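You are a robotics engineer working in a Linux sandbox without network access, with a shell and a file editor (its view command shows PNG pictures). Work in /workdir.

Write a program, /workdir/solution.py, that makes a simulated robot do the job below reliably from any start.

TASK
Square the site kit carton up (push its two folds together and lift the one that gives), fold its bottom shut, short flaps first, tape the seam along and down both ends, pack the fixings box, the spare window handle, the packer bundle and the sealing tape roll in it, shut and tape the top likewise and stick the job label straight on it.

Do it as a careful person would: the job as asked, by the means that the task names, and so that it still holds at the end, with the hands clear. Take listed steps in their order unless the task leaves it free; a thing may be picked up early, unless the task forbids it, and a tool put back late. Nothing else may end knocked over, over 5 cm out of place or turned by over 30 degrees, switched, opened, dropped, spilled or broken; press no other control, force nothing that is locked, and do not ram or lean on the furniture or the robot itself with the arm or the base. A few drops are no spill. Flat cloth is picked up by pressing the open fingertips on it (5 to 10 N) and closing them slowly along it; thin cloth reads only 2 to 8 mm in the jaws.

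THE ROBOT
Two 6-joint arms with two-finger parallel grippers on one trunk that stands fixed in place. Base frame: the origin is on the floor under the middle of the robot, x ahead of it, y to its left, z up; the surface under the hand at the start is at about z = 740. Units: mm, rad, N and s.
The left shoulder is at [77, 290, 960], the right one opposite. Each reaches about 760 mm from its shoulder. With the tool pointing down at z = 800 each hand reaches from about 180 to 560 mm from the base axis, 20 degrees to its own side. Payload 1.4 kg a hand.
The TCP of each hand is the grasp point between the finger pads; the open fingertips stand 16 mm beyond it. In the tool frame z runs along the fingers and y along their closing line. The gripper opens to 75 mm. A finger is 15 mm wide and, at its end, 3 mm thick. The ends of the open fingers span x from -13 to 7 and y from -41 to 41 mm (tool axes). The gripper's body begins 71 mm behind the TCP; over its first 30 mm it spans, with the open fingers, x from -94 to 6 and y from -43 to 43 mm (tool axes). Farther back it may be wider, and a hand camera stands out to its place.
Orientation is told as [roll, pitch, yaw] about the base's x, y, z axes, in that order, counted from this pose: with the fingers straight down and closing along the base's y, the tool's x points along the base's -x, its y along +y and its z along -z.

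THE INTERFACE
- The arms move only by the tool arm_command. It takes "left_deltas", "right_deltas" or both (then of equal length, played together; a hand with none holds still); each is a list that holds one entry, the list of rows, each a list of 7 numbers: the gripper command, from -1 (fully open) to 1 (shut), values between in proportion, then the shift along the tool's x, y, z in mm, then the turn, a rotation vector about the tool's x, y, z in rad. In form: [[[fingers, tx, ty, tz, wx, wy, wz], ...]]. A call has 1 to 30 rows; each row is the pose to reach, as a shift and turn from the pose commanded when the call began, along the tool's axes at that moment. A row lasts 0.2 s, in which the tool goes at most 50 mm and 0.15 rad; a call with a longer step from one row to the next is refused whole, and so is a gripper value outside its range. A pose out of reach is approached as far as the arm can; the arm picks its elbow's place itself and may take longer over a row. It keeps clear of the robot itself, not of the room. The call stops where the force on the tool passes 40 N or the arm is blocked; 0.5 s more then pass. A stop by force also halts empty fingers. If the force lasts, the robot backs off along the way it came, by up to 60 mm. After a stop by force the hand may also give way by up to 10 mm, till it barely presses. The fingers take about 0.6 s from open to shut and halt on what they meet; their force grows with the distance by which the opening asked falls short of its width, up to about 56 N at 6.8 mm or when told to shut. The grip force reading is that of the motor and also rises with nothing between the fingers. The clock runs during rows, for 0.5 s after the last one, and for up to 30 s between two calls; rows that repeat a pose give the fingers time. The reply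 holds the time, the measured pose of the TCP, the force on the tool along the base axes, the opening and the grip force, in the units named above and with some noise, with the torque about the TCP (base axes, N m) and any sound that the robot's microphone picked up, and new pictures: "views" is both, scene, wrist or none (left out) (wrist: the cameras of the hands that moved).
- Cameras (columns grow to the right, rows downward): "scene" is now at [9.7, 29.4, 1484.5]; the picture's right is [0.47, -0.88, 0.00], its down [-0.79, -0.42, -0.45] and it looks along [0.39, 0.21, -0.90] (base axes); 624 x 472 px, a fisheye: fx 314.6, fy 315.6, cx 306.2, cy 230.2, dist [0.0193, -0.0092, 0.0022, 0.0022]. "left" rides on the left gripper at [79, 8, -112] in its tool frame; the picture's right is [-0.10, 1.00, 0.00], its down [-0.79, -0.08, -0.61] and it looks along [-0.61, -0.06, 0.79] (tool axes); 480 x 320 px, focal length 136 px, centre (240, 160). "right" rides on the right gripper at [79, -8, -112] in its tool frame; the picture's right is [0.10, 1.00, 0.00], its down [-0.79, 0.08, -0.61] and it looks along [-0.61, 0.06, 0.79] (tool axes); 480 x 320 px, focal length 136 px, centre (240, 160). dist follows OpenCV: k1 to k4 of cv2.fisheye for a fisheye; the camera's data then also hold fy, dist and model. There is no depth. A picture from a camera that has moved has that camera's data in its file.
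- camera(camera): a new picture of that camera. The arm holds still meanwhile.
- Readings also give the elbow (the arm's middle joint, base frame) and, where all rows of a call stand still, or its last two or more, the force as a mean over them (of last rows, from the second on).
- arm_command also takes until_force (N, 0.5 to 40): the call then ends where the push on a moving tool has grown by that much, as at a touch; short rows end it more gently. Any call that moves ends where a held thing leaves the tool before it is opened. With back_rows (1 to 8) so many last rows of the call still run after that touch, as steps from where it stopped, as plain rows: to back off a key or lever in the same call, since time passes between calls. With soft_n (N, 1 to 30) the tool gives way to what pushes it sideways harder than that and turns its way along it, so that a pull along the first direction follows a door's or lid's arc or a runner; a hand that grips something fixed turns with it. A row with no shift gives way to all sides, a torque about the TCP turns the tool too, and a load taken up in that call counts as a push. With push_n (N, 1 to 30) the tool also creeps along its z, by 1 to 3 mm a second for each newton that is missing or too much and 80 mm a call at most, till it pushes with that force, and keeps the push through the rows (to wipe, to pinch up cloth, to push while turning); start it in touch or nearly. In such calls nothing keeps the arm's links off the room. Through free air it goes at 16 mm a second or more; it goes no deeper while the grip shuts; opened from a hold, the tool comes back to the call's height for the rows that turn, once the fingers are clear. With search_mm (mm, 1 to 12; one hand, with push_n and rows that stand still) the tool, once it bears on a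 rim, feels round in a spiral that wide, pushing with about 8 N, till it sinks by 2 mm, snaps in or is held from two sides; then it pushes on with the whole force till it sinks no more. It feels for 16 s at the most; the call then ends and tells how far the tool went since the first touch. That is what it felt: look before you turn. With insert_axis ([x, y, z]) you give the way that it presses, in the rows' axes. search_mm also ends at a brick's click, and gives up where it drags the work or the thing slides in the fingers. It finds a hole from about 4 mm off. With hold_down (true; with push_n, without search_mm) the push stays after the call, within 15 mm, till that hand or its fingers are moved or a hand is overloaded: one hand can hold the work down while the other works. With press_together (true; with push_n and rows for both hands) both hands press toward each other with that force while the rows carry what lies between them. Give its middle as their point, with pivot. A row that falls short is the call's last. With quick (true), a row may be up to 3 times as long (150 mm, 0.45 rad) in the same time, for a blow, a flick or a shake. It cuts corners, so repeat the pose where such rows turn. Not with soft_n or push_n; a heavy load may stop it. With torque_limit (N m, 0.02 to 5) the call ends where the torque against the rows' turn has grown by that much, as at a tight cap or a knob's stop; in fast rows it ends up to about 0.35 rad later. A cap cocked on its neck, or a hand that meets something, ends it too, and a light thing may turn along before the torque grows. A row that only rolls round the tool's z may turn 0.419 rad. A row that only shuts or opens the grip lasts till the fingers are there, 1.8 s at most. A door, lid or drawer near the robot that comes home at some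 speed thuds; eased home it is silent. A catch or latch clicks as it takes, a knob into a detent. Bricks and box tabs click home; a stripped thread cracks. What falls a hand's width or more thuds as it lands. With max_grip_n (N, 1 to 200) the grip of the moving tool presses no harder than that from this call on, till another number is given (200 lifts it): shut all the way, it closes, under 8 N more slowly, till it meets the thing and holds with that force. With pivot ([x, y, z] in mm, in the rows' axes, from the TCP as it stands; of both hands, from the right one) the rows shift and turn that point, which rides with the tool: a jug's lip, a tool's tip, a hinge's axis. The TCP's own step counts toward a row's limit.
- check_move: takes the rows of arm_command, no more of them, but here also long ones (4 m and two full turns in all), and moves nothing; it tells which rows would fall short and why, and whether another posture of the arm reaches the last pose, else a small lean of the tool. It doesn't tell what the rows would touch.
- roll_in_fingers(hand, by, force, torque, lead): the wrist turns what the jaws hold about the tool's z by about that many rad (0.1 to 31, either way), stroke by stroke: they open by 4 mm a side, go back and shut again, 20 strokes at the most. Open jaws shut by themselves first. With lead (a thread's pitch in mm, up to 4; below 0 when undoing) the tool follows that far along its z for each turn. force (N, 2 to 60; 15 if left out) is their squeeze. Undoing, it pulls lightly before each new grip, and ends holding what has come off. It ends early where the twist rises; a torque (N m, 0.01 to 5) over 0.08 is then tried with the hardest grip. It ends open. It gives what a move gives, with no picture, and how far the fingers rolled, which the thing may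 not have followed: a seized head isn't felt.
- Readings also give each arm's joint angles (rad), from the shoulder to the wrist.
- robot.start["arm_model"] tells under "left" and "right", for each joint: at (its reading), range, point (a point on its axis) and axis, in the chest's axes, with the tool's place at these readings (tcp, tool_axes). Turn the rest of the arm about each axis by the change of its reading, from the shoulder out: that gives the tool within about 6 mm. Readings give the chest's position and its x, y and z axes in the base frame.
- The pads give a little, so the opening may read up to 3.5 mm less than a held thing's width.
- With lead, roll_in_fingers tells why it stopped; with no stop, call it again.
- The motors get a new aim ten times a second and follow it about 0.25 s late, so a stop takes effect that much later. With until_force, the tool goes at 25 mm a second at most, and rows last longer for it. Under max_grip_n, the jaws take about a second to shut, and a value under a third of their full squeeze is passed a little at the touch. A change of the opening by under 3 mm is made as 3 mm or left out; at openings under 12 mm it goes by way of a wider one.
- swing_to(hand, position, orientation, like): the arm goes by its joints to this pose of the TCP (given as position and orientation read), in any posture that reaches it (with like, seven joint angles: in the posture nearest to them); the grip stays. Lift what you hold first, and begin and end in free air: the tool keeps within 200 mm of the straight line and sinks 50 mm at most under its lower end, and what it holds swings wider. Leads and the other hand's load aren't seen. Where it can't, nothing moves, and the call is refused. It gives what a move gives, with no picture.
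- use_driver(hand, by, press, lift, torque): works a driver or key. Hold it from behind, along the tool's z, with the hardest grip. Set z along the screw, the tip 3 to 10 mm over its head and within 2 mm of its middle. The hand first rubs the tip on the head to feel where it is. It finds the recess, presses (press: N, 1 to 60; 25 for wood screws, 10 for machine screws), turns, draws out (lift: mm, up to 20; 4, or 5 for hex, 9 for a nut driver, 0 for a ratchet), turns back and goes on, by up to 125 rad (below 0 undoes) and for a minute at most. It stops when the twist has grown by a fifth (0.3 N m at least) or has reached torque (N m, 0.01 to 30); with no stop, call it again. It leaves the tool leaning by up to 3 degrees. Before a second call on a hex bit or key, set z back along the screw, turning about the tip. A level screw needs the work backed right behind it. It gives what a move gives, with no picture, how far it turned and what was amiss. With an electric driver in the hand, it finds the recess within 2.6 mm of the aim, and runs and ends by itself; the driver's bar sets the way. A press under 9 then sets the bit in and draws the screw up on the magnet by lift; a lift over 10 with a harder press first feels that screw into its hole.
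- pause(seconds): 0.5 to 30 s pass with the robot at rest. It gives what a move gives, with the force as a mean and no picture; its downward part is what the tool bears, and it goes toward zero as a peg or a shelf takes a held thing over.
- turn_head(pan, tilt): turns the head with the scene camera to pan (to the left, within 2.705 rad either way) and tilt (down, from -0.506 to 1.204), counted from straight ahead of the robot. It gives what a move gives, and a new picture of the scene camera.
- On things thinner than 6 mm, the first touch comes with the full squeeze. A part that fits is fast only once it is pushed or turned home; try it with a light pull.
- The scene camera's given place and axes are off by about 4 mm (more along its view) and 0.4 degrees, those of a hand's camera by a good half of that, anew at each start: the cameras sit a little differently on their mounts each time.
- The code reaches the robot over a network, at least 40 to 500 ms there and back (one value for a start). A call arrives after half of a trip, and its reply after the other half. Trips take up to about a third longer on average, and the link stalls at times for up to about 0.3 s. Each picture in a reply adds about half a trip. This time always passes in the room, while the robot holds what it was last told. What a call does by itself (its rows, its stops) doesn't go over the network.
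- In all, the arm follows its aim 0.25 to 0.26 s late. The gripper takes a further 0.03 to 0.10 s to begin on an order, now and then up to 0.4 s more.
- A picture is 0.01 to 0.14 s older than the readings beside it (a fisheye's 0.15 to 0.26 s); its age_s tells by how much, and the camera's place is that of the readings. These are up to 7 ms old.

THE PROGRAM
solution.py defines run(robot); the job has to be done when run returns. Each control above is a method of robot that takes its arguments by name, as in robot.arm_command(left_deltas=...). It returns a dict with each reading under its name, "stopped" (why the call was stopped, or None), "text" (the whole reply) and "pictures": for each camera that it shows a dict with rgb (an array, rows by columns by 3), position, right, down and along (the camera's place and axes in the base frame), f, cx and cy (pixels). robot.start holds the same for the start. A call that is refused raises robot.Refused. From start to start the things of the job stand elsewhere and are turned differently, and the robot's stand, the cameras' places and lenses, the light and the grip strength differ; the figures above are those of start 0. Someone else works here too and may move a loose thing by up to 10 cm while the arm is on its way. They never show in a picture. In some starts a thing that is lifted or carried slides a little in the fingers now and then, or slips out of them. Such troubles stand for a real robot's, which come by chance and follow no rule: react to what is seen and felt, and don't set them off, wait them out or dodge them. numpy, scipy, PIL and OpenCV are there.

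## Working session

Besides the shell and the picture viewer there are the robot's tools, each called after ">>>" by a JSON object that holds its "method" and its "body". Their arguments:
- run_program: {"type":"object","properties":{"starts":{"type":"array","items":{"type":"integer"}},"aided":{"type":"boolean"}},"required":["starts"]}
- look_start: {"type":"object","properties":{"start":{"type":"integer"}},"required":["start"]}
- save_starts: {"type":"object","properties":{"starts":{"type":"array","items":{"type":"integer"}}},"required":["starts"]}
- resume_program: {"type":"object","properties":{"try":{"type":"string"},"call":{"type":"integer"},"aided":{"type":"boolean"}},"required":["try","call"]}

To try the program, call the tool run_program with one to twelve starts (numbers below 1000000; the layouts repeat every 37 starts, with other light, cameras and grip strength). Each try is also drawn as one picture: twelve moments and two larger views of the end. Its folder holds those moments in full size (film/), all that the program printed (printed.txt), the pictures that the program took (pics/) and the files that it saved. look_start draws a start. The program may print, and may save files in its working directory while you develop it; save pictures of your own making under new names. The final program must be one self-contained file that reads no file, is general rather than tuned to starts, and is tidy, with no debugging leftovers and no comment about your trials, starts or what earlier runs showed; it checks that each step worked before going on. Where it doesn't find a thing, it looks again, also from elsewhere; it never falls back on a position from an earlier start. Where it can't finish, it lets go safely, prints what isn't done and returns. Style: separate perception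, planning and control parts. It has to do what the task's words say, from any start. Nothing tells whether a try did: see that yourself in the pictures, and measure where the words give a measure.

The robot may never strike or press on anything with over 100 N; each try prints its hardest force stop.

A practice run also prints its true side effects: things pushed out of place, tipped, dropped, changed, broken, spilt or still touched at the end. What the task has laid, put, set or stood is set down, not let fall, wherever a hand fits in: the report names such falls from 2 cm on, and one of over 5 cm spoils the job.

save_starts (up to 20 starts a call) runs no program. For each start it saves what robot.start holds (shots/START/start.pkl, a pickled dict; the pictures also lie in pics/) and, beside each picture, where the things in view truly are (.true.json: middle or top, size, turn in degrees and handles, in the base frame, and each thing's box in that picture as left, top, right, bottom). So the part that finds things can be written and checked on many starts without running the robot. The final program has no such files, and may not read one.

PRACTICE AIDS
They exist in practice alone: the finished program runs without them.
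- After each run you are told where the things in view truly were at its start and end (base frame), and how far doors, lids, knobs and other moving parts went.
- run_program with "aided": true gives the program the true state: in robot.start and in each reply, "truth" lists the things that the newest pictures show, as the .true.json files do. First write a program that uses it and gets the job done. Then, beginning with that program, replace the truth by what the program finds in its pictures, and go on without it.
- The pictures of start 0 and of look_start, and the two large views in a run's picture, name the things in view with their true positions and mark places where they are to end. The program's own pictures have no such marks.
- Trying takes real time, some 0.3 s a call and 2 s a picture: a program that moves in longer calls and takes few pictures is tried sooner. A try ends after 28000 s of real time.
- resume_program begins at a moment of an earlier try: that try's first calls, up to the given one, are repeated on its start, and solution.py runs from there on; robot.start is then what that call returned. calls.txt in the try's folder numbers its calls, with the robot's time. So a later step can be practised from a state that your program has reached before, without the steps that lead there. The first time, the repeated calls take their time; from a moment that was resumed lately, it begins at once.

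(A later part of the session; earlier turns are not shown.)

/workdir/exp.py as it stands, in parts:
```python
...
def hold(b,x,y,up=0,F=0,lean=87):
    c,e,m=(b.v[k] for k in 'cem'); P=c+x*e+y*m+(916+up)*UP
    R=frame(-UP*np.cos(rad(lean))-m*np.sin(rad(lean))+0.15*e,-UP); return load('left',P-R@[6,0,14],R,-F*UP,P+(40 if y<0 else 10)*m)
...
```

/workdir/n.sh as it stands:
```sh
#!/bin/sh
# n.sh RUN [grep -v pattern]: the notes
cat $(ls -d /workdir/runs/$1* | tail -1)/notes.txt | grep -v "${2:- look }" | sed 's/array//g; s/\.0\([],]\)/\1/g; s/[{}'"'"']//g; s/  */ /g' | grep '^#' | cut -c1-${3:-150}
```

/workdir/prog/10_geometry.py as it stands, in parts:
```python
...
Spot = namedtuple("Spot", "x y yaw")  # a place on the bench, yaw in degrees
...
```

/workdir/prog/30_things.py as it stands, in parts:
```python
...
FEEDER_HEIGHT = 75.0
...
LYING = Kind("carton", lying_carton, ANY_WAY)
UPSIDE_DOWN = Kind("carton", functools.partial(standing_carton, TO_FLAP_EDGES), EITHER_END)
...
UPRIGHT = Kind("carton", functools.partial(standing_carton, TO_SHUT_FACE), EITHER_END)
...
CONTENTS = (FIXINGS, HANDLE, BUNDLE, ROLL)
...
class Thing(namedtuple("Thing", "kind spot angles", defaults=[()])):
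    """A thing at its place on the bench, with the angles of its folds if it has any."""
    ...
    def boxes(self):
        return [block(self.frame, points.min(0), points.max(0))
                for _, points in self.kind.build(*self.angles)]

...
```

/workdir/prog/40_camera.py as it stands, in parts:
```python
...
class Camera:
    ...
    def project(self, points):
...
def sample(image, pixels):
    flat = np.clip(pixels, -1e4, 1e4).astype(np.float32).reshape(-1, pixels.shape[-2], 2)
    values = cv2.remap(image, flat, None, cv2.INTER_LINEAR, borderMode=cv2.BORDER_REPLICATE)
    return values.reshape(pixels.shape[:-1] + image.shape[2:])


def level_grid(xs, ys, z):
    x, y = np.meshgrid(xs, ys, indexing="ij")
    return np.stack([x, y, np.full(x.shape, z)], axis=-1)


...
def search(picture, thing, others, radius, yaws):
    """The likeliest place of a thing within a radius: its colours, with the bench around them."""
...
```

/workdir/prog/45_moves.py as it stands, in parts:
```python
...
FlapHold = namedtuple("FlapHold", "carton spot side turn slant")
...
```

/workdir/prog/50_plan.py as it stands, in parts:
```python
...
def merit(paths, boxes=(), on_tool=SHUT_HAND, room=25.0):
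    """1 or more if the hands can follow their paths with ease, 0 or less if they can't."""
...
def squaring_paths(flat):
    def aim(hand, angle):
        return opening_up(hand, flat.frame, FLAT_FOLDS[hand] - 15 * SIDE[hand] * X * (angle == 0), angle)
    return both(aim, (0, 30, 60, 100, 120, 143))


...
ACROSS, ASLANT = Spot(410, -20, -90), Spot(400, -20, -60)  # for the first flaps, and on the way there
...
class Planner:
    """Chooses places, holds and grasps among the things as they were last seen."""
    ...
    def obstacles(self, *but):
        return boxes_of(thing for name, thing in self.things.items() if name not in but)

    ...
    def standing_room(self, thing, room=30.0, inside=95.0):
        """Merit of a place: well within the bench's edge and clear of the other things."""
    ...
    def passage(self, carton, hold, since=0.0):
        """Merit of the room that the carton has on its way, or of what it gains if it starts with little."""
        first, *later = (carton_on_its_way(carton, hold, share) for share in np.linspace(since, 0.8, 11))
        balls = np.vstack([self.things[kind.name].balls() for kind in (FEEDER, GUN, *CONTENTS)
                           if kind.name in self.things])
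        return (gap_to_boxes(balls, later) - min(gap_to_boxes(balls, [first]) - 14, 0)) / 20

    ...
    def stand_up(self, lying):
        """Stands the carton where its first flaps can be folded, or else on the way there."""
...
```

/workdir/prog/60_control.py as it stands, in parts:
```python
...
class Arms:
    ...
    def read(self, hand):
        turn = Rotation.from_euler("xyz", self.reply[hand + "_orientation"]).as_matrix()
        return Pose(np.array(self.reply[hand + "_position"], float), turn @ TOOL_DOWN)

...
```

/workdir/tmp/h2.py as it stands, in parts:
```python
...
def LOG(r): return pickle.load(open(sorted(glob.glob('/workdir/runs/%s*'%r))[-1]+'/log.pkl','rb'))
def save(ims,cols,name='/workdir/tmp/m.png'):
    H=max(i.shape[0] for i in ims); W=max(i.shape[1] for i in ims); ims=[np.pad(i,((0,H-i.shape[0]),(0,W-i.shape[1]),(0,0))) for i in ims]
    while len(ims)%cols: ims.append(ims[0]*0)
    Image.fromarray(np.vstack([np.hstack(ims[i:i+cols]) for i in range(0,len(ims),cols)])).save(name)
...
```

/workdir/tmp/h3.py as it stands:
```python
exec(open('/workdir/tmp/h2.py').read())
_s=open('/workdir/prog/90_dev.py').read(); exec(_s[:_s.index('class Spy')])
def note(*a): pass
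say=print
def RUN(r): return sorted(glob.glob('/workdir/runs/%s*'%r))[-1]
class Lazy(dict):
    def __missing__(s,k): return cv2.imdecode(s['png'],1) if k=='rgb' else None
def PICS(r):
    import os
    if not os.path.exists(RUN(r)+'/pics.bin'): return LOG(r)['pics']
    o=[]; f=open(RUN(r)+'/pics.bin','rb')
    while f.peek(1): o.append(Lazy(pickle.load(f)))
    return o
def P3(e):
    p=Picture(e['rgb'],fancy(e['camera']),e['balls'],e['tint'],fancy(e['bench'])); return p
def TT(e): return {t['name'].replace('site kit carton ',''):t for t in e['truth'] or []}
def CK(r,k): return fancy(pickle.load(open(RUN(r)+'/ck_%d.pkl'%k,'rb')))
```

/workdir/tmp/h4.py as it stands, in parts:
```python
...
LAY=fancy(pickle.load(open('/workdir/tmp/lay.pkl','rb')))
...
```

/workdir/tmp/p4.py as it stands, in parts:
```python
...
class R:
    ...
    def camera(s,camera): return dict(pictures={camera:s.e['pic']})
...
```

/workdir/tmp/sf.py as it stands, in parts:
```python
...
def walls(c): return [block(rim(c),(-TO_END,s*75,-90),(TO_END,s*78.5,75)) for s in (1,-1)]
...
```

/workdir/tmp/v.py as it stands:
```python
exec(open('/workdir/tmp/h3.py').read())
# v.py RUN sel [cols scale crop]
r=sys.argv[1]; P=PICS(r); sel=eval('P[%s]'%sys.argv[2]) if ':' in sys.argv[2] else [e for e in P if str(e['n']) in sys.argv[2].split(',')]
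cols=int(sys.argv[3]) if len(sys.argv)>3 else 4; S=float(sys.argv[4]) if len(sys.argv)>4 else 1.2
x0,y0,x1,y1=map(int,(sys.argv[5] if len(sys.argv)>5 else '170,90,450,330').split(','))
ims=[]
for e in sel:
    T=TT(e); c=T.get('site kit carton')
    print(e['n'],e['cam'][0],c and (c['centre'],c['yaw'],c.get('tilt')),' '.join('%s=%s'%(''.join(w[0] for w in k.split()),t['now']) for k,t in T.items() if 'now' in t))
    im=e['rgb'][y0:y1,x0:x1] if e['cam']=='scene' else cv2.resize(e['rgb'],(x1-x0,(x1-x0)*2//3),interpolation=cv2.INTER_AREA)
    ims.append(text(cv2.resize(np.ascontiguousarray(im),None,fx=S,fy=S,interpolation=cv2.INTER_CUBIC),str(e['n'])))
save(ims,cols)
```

View /workdir/tmp/m.png

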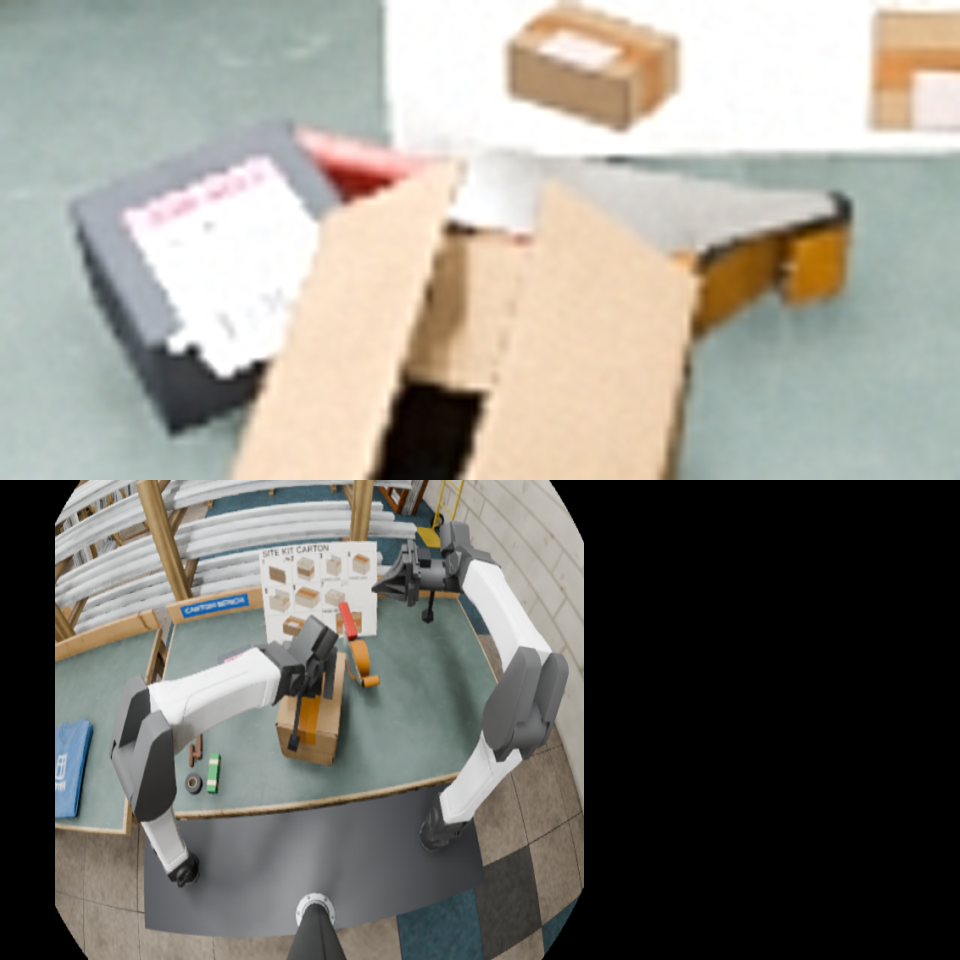

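```bash
cd /workdir && cat > tmp/felt.py <<'E'
import glob,re,numpy as np,collections
D=collections.defaultdict(list)
for d in sorted(glob.glob('runs/08[012]*')):
    try: t=open(d+'/notes.txt').read()
    except: continue
    for m in re.finditer(r'felt \[([^\]]*)\] (\S+)',t):
        w=tuple(int(round(float(v))) for v in m[1].split()); D[w].append(float(m[2]))
for w,v in D.items(): print(w,len(v),'mean %.1f sd %.1f'%(np.mean(v),np.std(v)),np.percentile(v,[0,5,50,95,100]).round(1))
E
python3 tmp/felt.py; sed -n 215,234p prog/45_moves.py; sed -n 171,186p prog/50_plan.py; python3 - <<'E'
exec(open('/workdir/tmp/h3.py').read())
L=LOG('082_start305'); last=None
for c in L['calls']:
    if 'run_the_gun_over' in str(c['stack']) or 'withdraw' in str(c['stack']):
        k=[x.split(':')[0] for x in c['stack']]; 
        i=[j for j,x in enumerate(k) if x in('run_the_gun_over','withdraw')][0]; key=tuple(k[max(i-2,0):i])
        if key!=last: print(c['n'],key,'%.0f'%c['reply'].get('clock',0) if c['name']!='camera' else '',end=' | ')
        last=key
    if c['n']>450: break
E
```

```text
(0, 1, 0) 42 mean 0.4 sd 3.9 [-9.1 -5.9  0.9  6.2  7.1]
(0, 0, -1) 45 mean 8.1 sd 2.4 [ 2.3  3.5  8.2 12.4 13.5]
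(-1, 0, 0) 42 mean -5.2 sd 10.9 [-49.2 -16.   -2.2   3.4   4.1]
(1, 0, 0) 31 mean 5.7 sd 2.6 [ 0.1  0.8  6.   9.5 10.3]
    return touching(rim(carton), (0, 52, CARD + up), leaning(10, -50), Y, -down * UP)


# Taping: the gun's roller runs up the far end, along the seam and down the near end.

ROLLER, ROLLER_RADIUS = np.array([141.5, -50.5, 29.0]), 12.0
TAPING_GRASP = Pose(np.array([-55.0, -16.5, 26.0]), tool_axes(leaning(15, 0), -Y))


def with_roller(carton, place, slope, force=NO_FORCE):
    """The roller's middle at a place in the rim's frame, the handle at a slope above the seam."""
    nose = np.array([cos(slope), 0, -sin(slope)])
    gun = np.array([nose, cross(-Y, nose), -Y]).T
    tool = compose(Pose(np.array(place, float) - gun @ ROLLER, gun), TAPING_GRASP)
    return Aim(compose(rim(carton), tool), rim(carton).R @ force, point(rim(carton), *place))


def seam_slope(x):
    return float(np.interp(x, (-55, 78), (43, 84)))

def taping_paths(carton):
    end, top = TO_END + ROLLER_RADIUS, CARD + ROLLER_RADIUS
    return {"right": [with_roller(carton, (x, 0, z), slope) for x, z, slope in (
        (end + 25, top + 15, 85), (end + 25, top - 60, 88), (78, top, 84), (0, top, 60),
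        (-55, top, 43), (-end - 20, top, 43), (-end, top - 60, 43), (-end, top - 60, 62))]}


def slope_at_side(carton):
    """The slope at which the gun can be set against the carton's right side, or None."""
    def merits(slope):
        yield merit({"right": [with_roller(carton, (80, -TO_SIDE - ROLLER[2] - gap, z), slope)
                               for gap, z in ((30, 45), (25, -25), (0, -25))]}) - 0.5

    return choose((85, 75, 65, 50), merits, 0.5).option


36 ('move', 'relax') 92 | 37 ('travel', 'rest') 99 | 288 ('move_thing', 'lay_gun_to_hand') 771 | 309 ('look', 'lay_gun_to_hand') 815 | 312 ('take', 'pick') 818 | 323 ('lift', 'pick') 837 | 325 ('fingers', 'approach') 842 | 326 ('travel', 'approach') 848 | 329 ('follow', 'hold_shut') 857 | 332 ('travel', 'find_carton') 865 | 334 ('feel', 'find_carton') 872 | 345 ('go', 'find_carton') 887 | 347 ('feel', 'find_carton') 896 | 357 ('go', 'find_carton') 908 | 360 ('feel', 'find_carton') 916 | 370 ('lean', 'up_the_far_end') 929 | 373 ('go', 'up_the_far_end') 934 | 379 ('lean', 'up_the_far_end') 943 | 381 ('go', 'over_the_far_edge') 946 | 388 ('along_the_seam', 'over_the_far_edge') 956 | 391 ('follow', 'follow') 965 | 392 ('play', 'fingers') 968 | 393 ('follow', 'follow') 972 | 394 ('follow', 'hold_shut') 978 | 396 ('go', 'along_the_seam') 981 | 406 ('lean', 'down_the_near_end') 1001 | 409 ('go', 'down_the_near_end') 1006 | 410 ('feel', 'down_the_near_end') 1008 | 421 ('lean', 'down_the_near_end') 1021 | 426 ('go', 'down_the_near_end') 1027 | 430 ('go', 'cut') 1033 | 433 ('lean', 'cut') 1037 | 435 ('go', 'cut') 1041 | 437 ('follow', 'follow') 1050 | 438 ('travel', 'rest') 1056 | 439 ('move', 'relax') 1057 | 440 ('travel', 'put') 1064 | 443 ('set_down', 'put') 1076 | 450 ('travel', 'rest') 1092 | 
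```

```bash
cd /workdir && grep -H "felt \[-1" runs/08[012]*/notes.txt | awk '{ if ($NF<-9) print }' | cut -c6-90; ./n.sh 082_start354 'follow\|bend\|tape \[' 170 | awk -F'[# ]' '$2>=395 && $2<=425' | cut -c1-170 | head -24
```

```text
080_start237/notes.txt:#569 felt [-1. -0. -0.] -16.11
081_start304/notes.txt:#993 felt [-1. -0. -0.] -49.10
081_start304/notes.txt:#1122 felt [-1. -0. -0.] -49.19
081_start318/notes.txt:#458 felt [-1. -0. -0.] -9.89
082_start354/notes.txt:#494 felt [-1. -0. -0.] -13.03
082_start354/notes.txt:#649 felt [-1. -0. -0.] -14.82
#408 felt [1. 0. 0.] 6.12
```

```bash
cd /workdir && ./n.sh 082_start304 'follow\|bend\|tape \[' 170 | tail -22 | cut -c1-130;  ./n.sh 082_start327 'follow\|bend\|tape \[\|find' 170 | tail -32 | sed 's/(leaf[^)]*), //' | cut -c1-90 | head -24
```

```text
#144 find carton 130 [ 300.2 -255.7 -67. ] [74.3] 0.71146125 0.27 119 0
#144 look [(leaf, [818, -363, 0]), (cart, [363, -237, -81]), (tape, [505, -673, 34]), (labe, [549, -64, -12]), (fixi, [333, 295, -
#149 confirm carton [ 3.2 -0. -1.2] [2.] 0.66 46
#160 find carton 0 [ 357. -229.2 -83.6] [2.] 1.00 0.99 107 0
#160 find carton 0 [ 357.2 -229.5 -83.6] [2.] 1.00 0.99 107 0
#160 look [(leaf, [818, -363, 0]), (cart, [357, -229, -84]), (tape, [505, -674, 34]), (labe, [549, -64, -12]), (fixi, [333, 295, -
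#164 confirm carton [ 3.1 -3.4 -5.7] [2.] 0.81 52
#164 TROUBLE the carton has been moved
#169 find carton 0 [ 356.9 -229.3 -83.5] [2.] 1.00 0.97 109 0
#169 look [(leaf, [818, -363, 0]), (cart, [357, -229, -84]), (tape, [505, -673, 34]), (labe, [549, -64, -12]), (fixi, [333, 295, -
#173 confirm carton [ 3.3 -3.3 -5.8] [2.] 0.81 52
#173 TROUBLE the carton has been moved
#178 find carton 0 [ 357. -229.3 -83.6] [2.] 1.00 0.99 108 0
#178 look [(leaf, [818, -363, 0]), (cart, [357, -229, -84]), (tape, [505, -673, 34]), (labe, [549, -64, -12]), (fixi, [333, 295, -
#182 confirm carton [ 3.4 -3.3 -5.8] [2.] 0.79 52
#182 TROUBLE the carton has been moved
#187 find carton 0 [ 356.9 -229.2 -83.6] [2.] 1.00 0.99 107 0
#187 look [(leaf, [818, -363, 0]), (cart, [357, -229, -84]), (tape, [505, -673, 34]), (labe, [549, -64, -12]), (fixi, [333, 294, -
#191 confirm carton [ 3.2 -3.4 -5.8] [2.] 0.80 51
#191 TROUBLE the carton has been moved
#191 FAILED in 2 square the carton up Trouble(the carton has been moved)
#191 Traceback (most recent call last):
#339 look [(cart, [311, 83, -86]), (tape, [475, -510, 22]), (labe, [546, 15, -2]), (pack, 
#344 confirm carton [ 0.5 -1.1 -1.1] [54.3] 0.88 76
#356 look [(cart, [310, 92, -86]), (tape, [475, -510, 22]), (labe, [545, 15, -2]), (pack, 
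#361 confirm carton [ 0.1 -3.9 -3.3] [54.8] 0.90 88
#373 look [(cart, [307, 98, -87]), (tape, [475, -510, 22]), (labe, [545, 15, -2]), (pack, 
#378 confirm carton [ 2.5 -2.7 -2.8] [54.2] 0.99 86
#390 look [(cart, [307, 105, -87]), (tape, [475, -510, 22]), (labe, [545, 15, -1]), (pack,
#395 confirm carton [ 2.8 -1.4 -2.4] [53.3] 0.99 77
#407 look [(cart, [310, 118, -89]), (tape, [475, -510, 22]), (labe, [545, 15, -2]), (pack,
#412 confirm carton [ 0.1 1.1 -1.1] [48.4] 0.96 74
#424 look [(cart, [310, 139, -88]), (tape, [475, -510, 22]), (labe, [545, 15, -2]), (pack,
#429 confirm carton [ 0.4 -1.6 -1.6] [44.3] 0.96 74
#441 look [(cart, [310, 153, -89]), (tape, [475, -510, 22]), (labe, [545, 15, -2]), (pack,
#446 confirm carton [ 0.6 0.1 -0.8] [38.8] 0.97 70
#454 TROUBLE the carton does not stay square
#459 look [(cart, [310, 157, -90]), (tape, [475, -510, 22]), (labe, [545, 15, -2]), (pack,
#464 confirm carton [ 0.6 1.5 -0.3] [35.5] 0.96 70
#476 look [(cart, [306, 144, -93]), (tape, [475, -510, 22]), (labe, [545, 15, -2]), (pack,
#481 confirm carton [ 5.3 8.3 -0. ] [35.2] 0.94 63
#493 look [(cart, [310, 166, -90]), (tape, [475, -510, 22]), (labe, [545, 15, -2]), (pack,
#498 confirm carton [ 0.5 1.8 -0.1] [31.1] 0.95 76
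#510 look [(cart, [310, 158, -91]), (tape, [475, -510, 22]), (labe, [545, 15, -2]), (pack,
#515 confirm carton [ 0.8 1.2 -0.1] [29.2] 0.91 77
#527 look [(cart, [308, 140, -92]), (tape, [475, -510, 22]), (labe, [545, 15, -2]), (pack,
```

```bash
cd /workdir && ./n.sh 082_start354 'follow\|bend\|tape \[' 170 | awk -F'[# ]' '$2>=415 && $2<=450' | sed 's/(leaf[^)]*), //'| cut -c1-120 | head -24; python3 tmp/v.py 082_start354 "-8:" 4 2.0 200,110,380,290 | cut -c1-50
```

```text
#436 set 21.90 [-1.7 2.1 2.4]
#440 find carton 0 [429.1 -43.7 -15.4] [90. 90. 89.8 89.9] 1.00 0.77 164 1
#440 find carton 0 [429.5 -43.8 -15.3] [88. 88. 51.5 53.5] 1.00 0.81 220 0
#440 look [(cart, [430, -44, -15]), (labe, [572, 181, 15]), (seal, [285, 336, -0]), (fixi, [438, 434, 8]), (pack, [308, 
#441 taped 1.00 1.00 [88. 88. 51.5 53.5]
#441 TROUBLE the tape does not lie along the seam and down the end
#443 find carton 0 [429.9 -43.9 -15.3] [88. 88. 51.3 53.3] 1.00 0.81 220 0
#443 look [(cart, [430, -44, -15]), (labe, [572, 181, 15]), (seal, [285, 336, -0]), (fixi, [438, 434, 8]), (pack, [308, 
#444 taped 1.00 1.00 [88. 88. 51.3 53.3]
#445 find carton 0 [429.9 -43.9 -15.3] [88. 88. 51.1 53.1] 1.00 0.82 220 0
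#445 find tape gun 0 [ 483.5 -521.2 49.6] [] 1.00 0.72 110 0
#445 look [(cart, [430, -44, -15]), (labe, [572, 181, 15]), (seal, [285, 336, -0]), (fixi, [438, 434, 8]), (pack, [308, 
#446 find carton 0 [429.9 -43.9 -15.3] [88. 88. 50.9 52.9] 1.00 0.83 220 0
#446 look [(cart, [430, -44, -15]), (labe, [572, 181, 15]), (seal, [285, 336, -0]), (fixi, [438, 434, 8]), (pack, [308, 
#449 confirm tape gun right [4.4 6.3 1.1] 0.89 148
736 s None 
738 s None 
739 s None 
740 s None 
741 s None 
744 r None 
757 s None 
760 s None 
```

View /workdir/tmp/m.png

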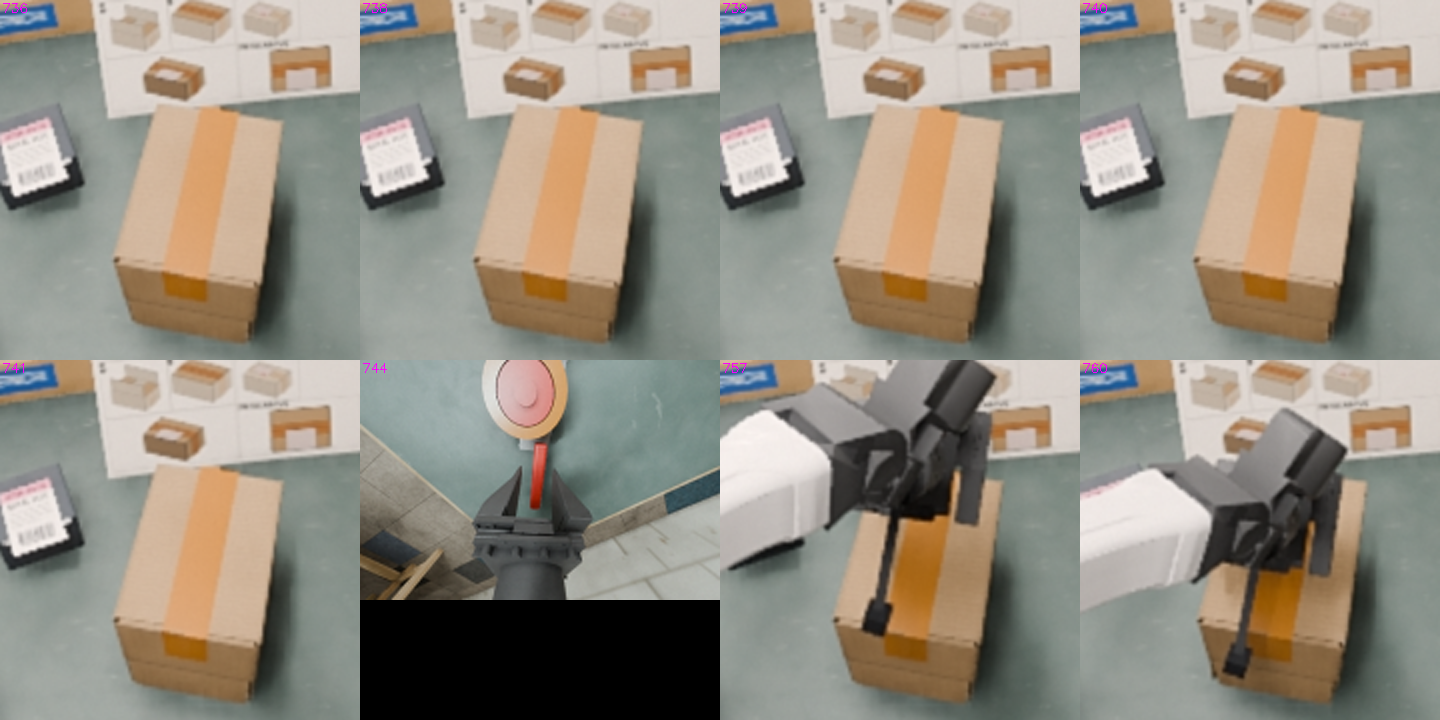

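```bash
cd /workdir && cat > tmp/lid.py <<'E'
exec(open('/workdir/tmp/h3.py').read())
import re,collections
D=collections.defaultdict(list)
for d in sorted(glob.glob('runs/08[12]*')):
    t=open(d+'/notes.txt').read(); P={e['n']:e for e in PICS(d[5:]) if e['cam']=='scene'}
    up=int((re.findall(r'#(\d+) == 7',t) or [10**6])[0])
    for m in re.finditer(r'#(\d+) look .*?\(.cart., \[([^\]]*)\].*\n#\d+ taped (\S+) (\S+) \[([^\]]*)\]',t):
        n=int(m[1]); e=P.get(n)
        if e is None: continue
        th=Thing(UPRIGHT if n>up else UPSIDE_DOWN,Spot(*map(float,m[2].split(','))),tuple(map(float,m[5].split())))
        p=P3(e); walls=th.boxes()[0]
        shares = level_grid(np.linspace(-0.85, 0.85, 15), np.linspace(-0.8, 0.8, 11), 1.0).reshape(-1, 3)
        red = sample(p.rgb, p.camera.project(walls.centre + shares * walls.half @ walls.axes.T))[:, 0]
        D[(n>up,float(m[3])>0.8)].append(round(float(np.percentile(red,8)/np.median(red)),2))
for k,v in D.items(): print(k,sorted(v))
E
python3 tmp/lid.py
```

```text
(False, False) [0.12, 0.14, 0.15, 0.19, 0.21, 0.22, 0.22, 0.22, 0.23, 0.28, 0.28, 0.29, 0.33, 0.33, 0.34, 0.34, 0.38, 0.4, 0.42, 0.45, 0.46, 0.48, 0.48, 0.59, 0.67, 0.67]
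(False, True) [0.98, 0.98, 0.98, 0.98, 0.98, 0.98, 0.98, 0.98, 0.98, 0.98, 0.98, 0.98, 0.98, 0.98, 0.99, 0.99, 0.99, 0.99, 0.99, 0.99, 0.99, 0.99, 1.0]
(True, False) [0.23, 0.26, 0.28, 0.33, 0.38, 0.38, 0.4, 0.4, 0.41, 0.44, 0.44, 0.44, 0.46, 0.49, 0.5, 0.57, 0.61]
(True, True) [0.98, 0.98, 0.98, 0.98, 0.98, 0.98, 0.98, 0.98, 0.98, 0.98, 0.99, 0.99, 0.99]
```

```bash
cd /workdir && grep -n "^FlapHold" -B3 -A52 prog/45_moves.py | grep -v '^[0-9]*-$' | cut -d- -f2- | cut -c1-130; sed -n 152,160p prog/50_plan.py; ./n.sh 082_start327 'follow\|bend\|tape \[\|find' 170 | awk -F'[# ]' '$2>=130 && $2<=215' | sed 's/(leaf[^)]*), //' | cut -c1-100
```

```text
# turned in the flap's plane. A lying carton is tipped over its far edge, which stays on the bench
# but for the middle of the way. A hand that can't come level with the flap starts at a slant.
68:FlapHold = namedtuple("FlapHold", "carton spot side turn slant")
TIPPED = (0, 0.25, 0.75, 1), (90, 60, 22, 0)  # degrees still to go, at some shares of the way
def tipped_by_the_flap(hold, share):
    """At a share of the way: the frame in the carton's middle, its level axes, and the degrees to go."""
    start, lying = hold.carton.spot, hold.carton.kind is LYING
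    if lying:
        start = Spot(*point(hold.carton.frame, WIDTH * cos(hold.carton.angles[0]), TO_FLAP_EDGES + TO_SIDE, 0)[:2],
                     start.yaw)
    to_go = np.interp(share, *TIPPED) * lying
    nearer, across = (between(start, hold.spot, np.interp(share, during, (0, 1)))
                      for during in ((0.3, 0.6), (0.36, 0.69)))
    level = pose_of(across._replace(x=nearer.x), TABLE + np.interp(share, (0.25, 0.35, 0.65, 0.75), (0, 25, 25, 0)))
    middle = point(level, *about_x(to_go) @ (0, TO_SIDE, TO_FLAP_EDGES) - TO_SIDE * Y)
    return Pose(middle, level.R @ about_x(to_go)), level.R, to_go
def by_the_flap(hold, share, back=0.0, weight=0.0):
    """The aim at a share of the way from where the carton lies or stands to standing at the spot."""
    middle, level, to_go = tipped_by_the_flap(hold, share)
    slanted = level @ about_x(min(to_go, 90 - hold.slant))
    pinched = point(middle, 0, hold.side * (WIDTH + CARD) / 2, HEIGHT / 2 + FLAP - 20)
    return Aim(Pose(pinched + back * slanted @ UP, slanted @ tool_axes(leaning(hold.turn, 0), Y)),
               weight * UP, middle.p)
# Turning over and carrying: the carton hangs between the two shut grippers' tips and swings
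# about them. A pivot is a frame between the tips, with its y axis towards the left hand.
Hold = namedtuple("Hold", "start end half lift sweep pitches", defaults=[0.0, None])
CARTON_WEIGHT, SQUEEZE = 2.0, 8.5
SWEEP = 60.0  # how far the tools pitch along with a carton that swings
def clamping(hand, pivot, half, pitch, squeeze=0.0, bear=0.0):
    s = SIDE[hand]
    return touching(pivot, s * half * Y, (cos(pitch), -0.85 * s, -sin(pitch)), Y, (0, -s * squeeze, bear))
def pivot_on_its_way(hold, share):
    top = hold.end.p[2] + hold.lift
    pivot = blend(hold.start, hold.end, np.interp(share, (0.1 if hold.sweep else 0.14, 0.75), (0, 1)))
    pivot.p[2] = np.interp(share, (0, 0.5 if hold.sweep else 0.15, 0.75, 1),
                           (hold.start.p[2], top, top, hold.end.p[2]))
    return pivot
def swinging(hand, hold, share, squeeze=0.0):
    """The aim at a share of the way from lifting the carton to setting it down."""
    pitch = hold.pitches[hand] + np.interp(share, (0.1, 0.7), (0, hold.sweep))
    return clamping(hand, pivot_on_its_way(hold, share), hold.half, pitch, squeeze,
                    np.interp(share, (0, 0.1, 0.9, 1), (0, 1, 1, -1)) * CARTON_WEIGHT / 2 * (squeeze > 0))
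def fit_flap_hold(carton, spot, boxes):
    def merits(hold):
        aims = [by_the_flap(hold, share) for share in (0, 1, 0.35, 0.65, 0.15, 0.5, 0.85)]
        yield 2 * merit({"left": aims + [by_the_flap(hold, 0, 55), by_the_flap(hold, 1, 60)]}, boxes)

    ways = [(1, slant) for slant in (0, 8, 16, 24, 30)] if carton.kind is LYING else [(1, 0), (-1, 0)]
    return choose((FlapHold(carton, spot, side, turn, slant) for side, slant in ways
                   for turn in (30, 15, 42, 0, 52)), merits)

#137 look [(cart, [355, -150, -87]), (tape, [475, -510, 22]), (labe, [545, 15, -2]), (pack, [365, 25
#140 confirm carton [ 0. 0. -0.] [2.] 0.98 171
#142 folds left: ([-106., -2., 3.]), right: ([260.2, 1.7, 3.2])
#144 span 365.99
#145 span 312.81
#145 span 312.81
#153 look [(cart, [359, -108, -87]), (tape, [475, -510, 22]), (labe, [546, 16, -2]), (pack, [365, 25
#158 confirm carton [-1.1 -1.3 -0.3] [91.5] 0.94 95
#170 look [(cart, [356, -104, -88]), (tape, [475, -510, 22]), (labe, [545, 15, -2]), (pack, [365, 25
#175 confirm carton [-0.7 0.3 0.1] [63.4] 0.99 103
#186 look [(cart, [350, -86, -88]), (tape, [475, -510, 22]), (labe, [545, 15, -2]), (pack, [365, 255
#191 confirm carton [-0.6 0.7 0.1] [61.6] 1.00 104
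#202 look [(cart, [344, -61, -88]), (tape, [475, -510, 22]), (labe, [546, 15, -2]), (pack, [365, 255
#207 confirm carton [-0.7 0.7 0.1] [59.7] 0.96 98
#214 TROUBLE the carton does not stay square
```

```bash
cd /workdir && cat > tmp/slid.py <<'E'
import glob,re,numpy as np
o=[]
for d in sorted(glob.glob('runs/08[012]*')):
    t=open(d+'/notes.txt').read().split('\n')
    L=[(i,np.array([float(v) for v in re.search(r"'cart', \[([^\]]*)\]",l)[1].split(',')])) for i,l in enumerate(t) if " look [" in l and "'cart'" in l]
    for i,l in enumerate(t):
        if ' folds ' in l:
            a=[s for j,s in L if j<i][-1]; b=[s for j,s in L if j>i]
            if b: o.append((b[0]-a).astype(int).tolist())
print(o)
E
python3 tmp/slid.py; cat > tmp/d327.py <<'E'
exec(open('/workdir/tmp/h4.py').read())
L=LAY[31]; T=dict(L['things']); P=Planner(L['bench'],T); print(P.front,T['label feeder'].spot,FEEDER_HEIGHT)
for k in CONTENTS: del T[k.name]
for y in (-108,-130,-150,-175,-200,-225):
    c=Thing(LYING,Spot(359,y,-87),(90.,)); T['carton']=c
    try: s=P.stand_up(c); r=(round(s.merit,2),s.option.landed.spot,s.option.hold[-2:])
    except Trouble as e: r=e
    f=c._replace(angles=(2.,))
    print(y,r,'pass %.2f'%P.passage(c,FlapHold(c,ACROSS._replace(x=365),1,0,0)),'sq %.2f'%merit(squaring_paths(f),P.obstacles('carton'),room=15),'room %.2f'%P.standing_room(f._replace(angles=(125.,)),10))
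E
python3 tmp/d327.py
```

```text
[[-4, 42, 1], [-6, 28, -1], [-6, 43, -4], [-2, 58, -2], [-3, 29, 3], [-6, 49, 1], [1, 50, -2], [1, 47, -1], [-7, 44, -2], [1, 50, 2], [0, 49, 0], [2, 39, 0], [0, 35, 2], [-2, 49, -4], [-4, 32, 1], [-3, 58, -1], [-4, 53, -2], [0, 34, -2], [-9, 66, -5], [-5, 43, -1], [-2, 43, -1], [2, 51, -1], [-7, 48, -2], [-36, 36, 4], [-1, 32, 0], [-4, 35, 1], [-10, 62, -5], [-7, 37, 0], [2, 46, 1], [4, 42, 0], [0, 11, -1], [0, 10, 0], [1, 29, 1], [1, 48, 1], [-9, 41, 3], [-4, 23, -2], [-6, 48, -2], [-7, 30, 0]]
219.814491841782 Spot(x=np.float64(553.1005914970721), y=np.float64(17.494173795864448), yaw=np.float64(-1.3516145942654676)) 75.0
-108 (0.46, Spot(x=390, y=-20, yaw=-90), (42, 30)) pass -1.09 sq 2.36 room 1.78
-130 (0.46, Spot(x=390, y=-20, yaw=-90), (42, 30)) pass -0.53 sq 1.57 room 1.77
-150 (0.46, Spot(x=390, y=-20, yaw=-90), (42, 30)) pass 0.42 sq 0.86 room 1.77
-175 (0.46, Spot(x=390, y=-20, yaw=-90), (42, 30)) pass 1.62 sq 0.62 room 1.77
-200 (0.46, Spot(x=390, y=-20, yaw=-90), (42, 30)) pass 2.46 sq 0.96 room 1.77
-225 (0.46, Spot(x=390, y=-20, yaw=-90), (42, 30)) pass 2.72 sq 0.87 room 1.77
```

```bash
cd /workdir && python3 - <<'E'
exec(open('/workdir/tmp/h3.py').read())
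for c in LOG('082_start351')['calls']:
    if 636<=c['n']<=656 and c['name']!='camera' or 66<=c['n']<=72 and c['name']!='camera':
        r=c['reply']; print(c['n'],[x.split(':')[0] for x in c['stack'][1:4]],np.round(r['left_position']),np.round(r['left_orientation'],2),r['left_opening'],r['left_gripper_force'],(r.get('stopped') or '')[:60],r.get('heard') or '')
import os
d=RUN('082_start351')+'/film/'; F=sorted(os.listdir(d)); print(F)
save([cv2.imread(d+f)[...,::-1].copy() for f in F[-4:-2]],2)
E
```

```text
66 ['fingers', 'grip', 'take'] [473. 163. 755.] [-0.  -0.1 -1.9] 15.5 42.0  
67 ['move', 'lift', 'pick'] [472. 165. 756.] [-0.  -0.1 -1.9] 15.5 42.7  
68 ['move', 'lift', 'pick'] [468. 167. 799.] [-0.  -0.1 -1.9] 15.5 42.7  
69 ['move', 'travel', 'put'] [486. 209. 809.] [-0.  -0.1 -1.6] 0.0 0.0 stopped in row 4 (left hand): the held thing left the tool;  
70 ['move', 'relax', 'withdraw'] [486. 210. 809.] [-0.  -0.  -1.6] 0.0 0.1  
71 ['travel', 'rest', 'withdraw'] [486. 210. 809.] [-0.  -0.1 -1.6] 0.0 0.1  
72 ['move', 'travel', 'rest'] [ 160.  570. 1001.] [-0.1  0.   1.1] 0.0 0.2  
636 ['move', 'settle', 'grip'] [427. 317. 788.] [-0.1  0.   0.1] 75.1 0.1  
637 ['move', 'settle', 'grip'] [427. 317. 776.] [-0.1  0.   0.1] 75.1 0.0  
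638 ['move', 'settle', 'grip'] [427. 317. 764.] [-0.1  0.   0.1] 75.1 0.0  
639 ['fingers', 'grip', 'take'] [426. 318. 764.] [-0.1  0.   0.1] 52.4 15.4  
640 ['move', 'lift', 'pick'] [424. 317. 764.] [-0.1  0.   0.1] 52.4 14.7  
641 ['move', 'lift', 'pick'] [421. 318. 808.] [-0.1  0.   0.1] 25.4 0.1 stopped in row 4 (left hand): the held thing left the tool;  
642 ['move', 'relax', 'withdraw'] [420. 318. 809.] [-0.1  0.1  0.1] 10.3 0.1  
643 ['travel', 'put', 'withdraw'] [421. 317. 808.] [-0.1  0.1  0.1] 0.0 23.3  
644 ['move', 'travel', 'put'] [424. 317. 810.] [-0.1  0.   0.1] 0.0 23.3  
645 ['move', 'settle', 'lower'] [424. 317. 810.] [-0.1  0.   0.1] 0.0 23.3  
646 ['move', 'settle', 'lower'] [426. 318. 811.] [-0.1  0.   0.1] 0.0 23.6  
647 ['move', 'settle', 'lower'] [430. 318. 784.] [-0.1  0.   0.1] 0.0 24.0  
648 ['move', 'settle', 'lower'] [427. 318. 782.] [-0.1  0.   0.1] 0.0 22.9  
649 ['move', 'settle', 'lower'] [427. 317. 770.] [-0.1  0.   0.1] 0.0 23.9  
650 ['move', 'settle', 'lower'] [425. 318. 764.] [-0.1  0.   0.1] 0.0 22.9  
651 ['fingers', 'set_down', 'put'] [426. 318. 765.] [-0.1  0.   0.1] 5.4 0.0  
652 ['move', 'set_down', 'put'] [422. 317. 802.] [-0.1  0.1  0.1] 5.6 0.1  
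653 ['move', 'travel', 'rest'] [ 133.  564. 1010.] [-0.1  0.   1.3] 5.8 0.0  
656 ['tries', 'seek', 'look'] [ 133.  564. 1010.] [-0.1  0.   1.3] 6.1 0.0  
['00_0s.png', '01_496s.png', '02_786s.png', '03_1000s.png', '04_1172s.png', '05_1324s.png', '06_1485s.png', '07_1491s.png', '08_1497s.png', '09_1500s.png', '10_1505s.png', '11_1509s.png']
```

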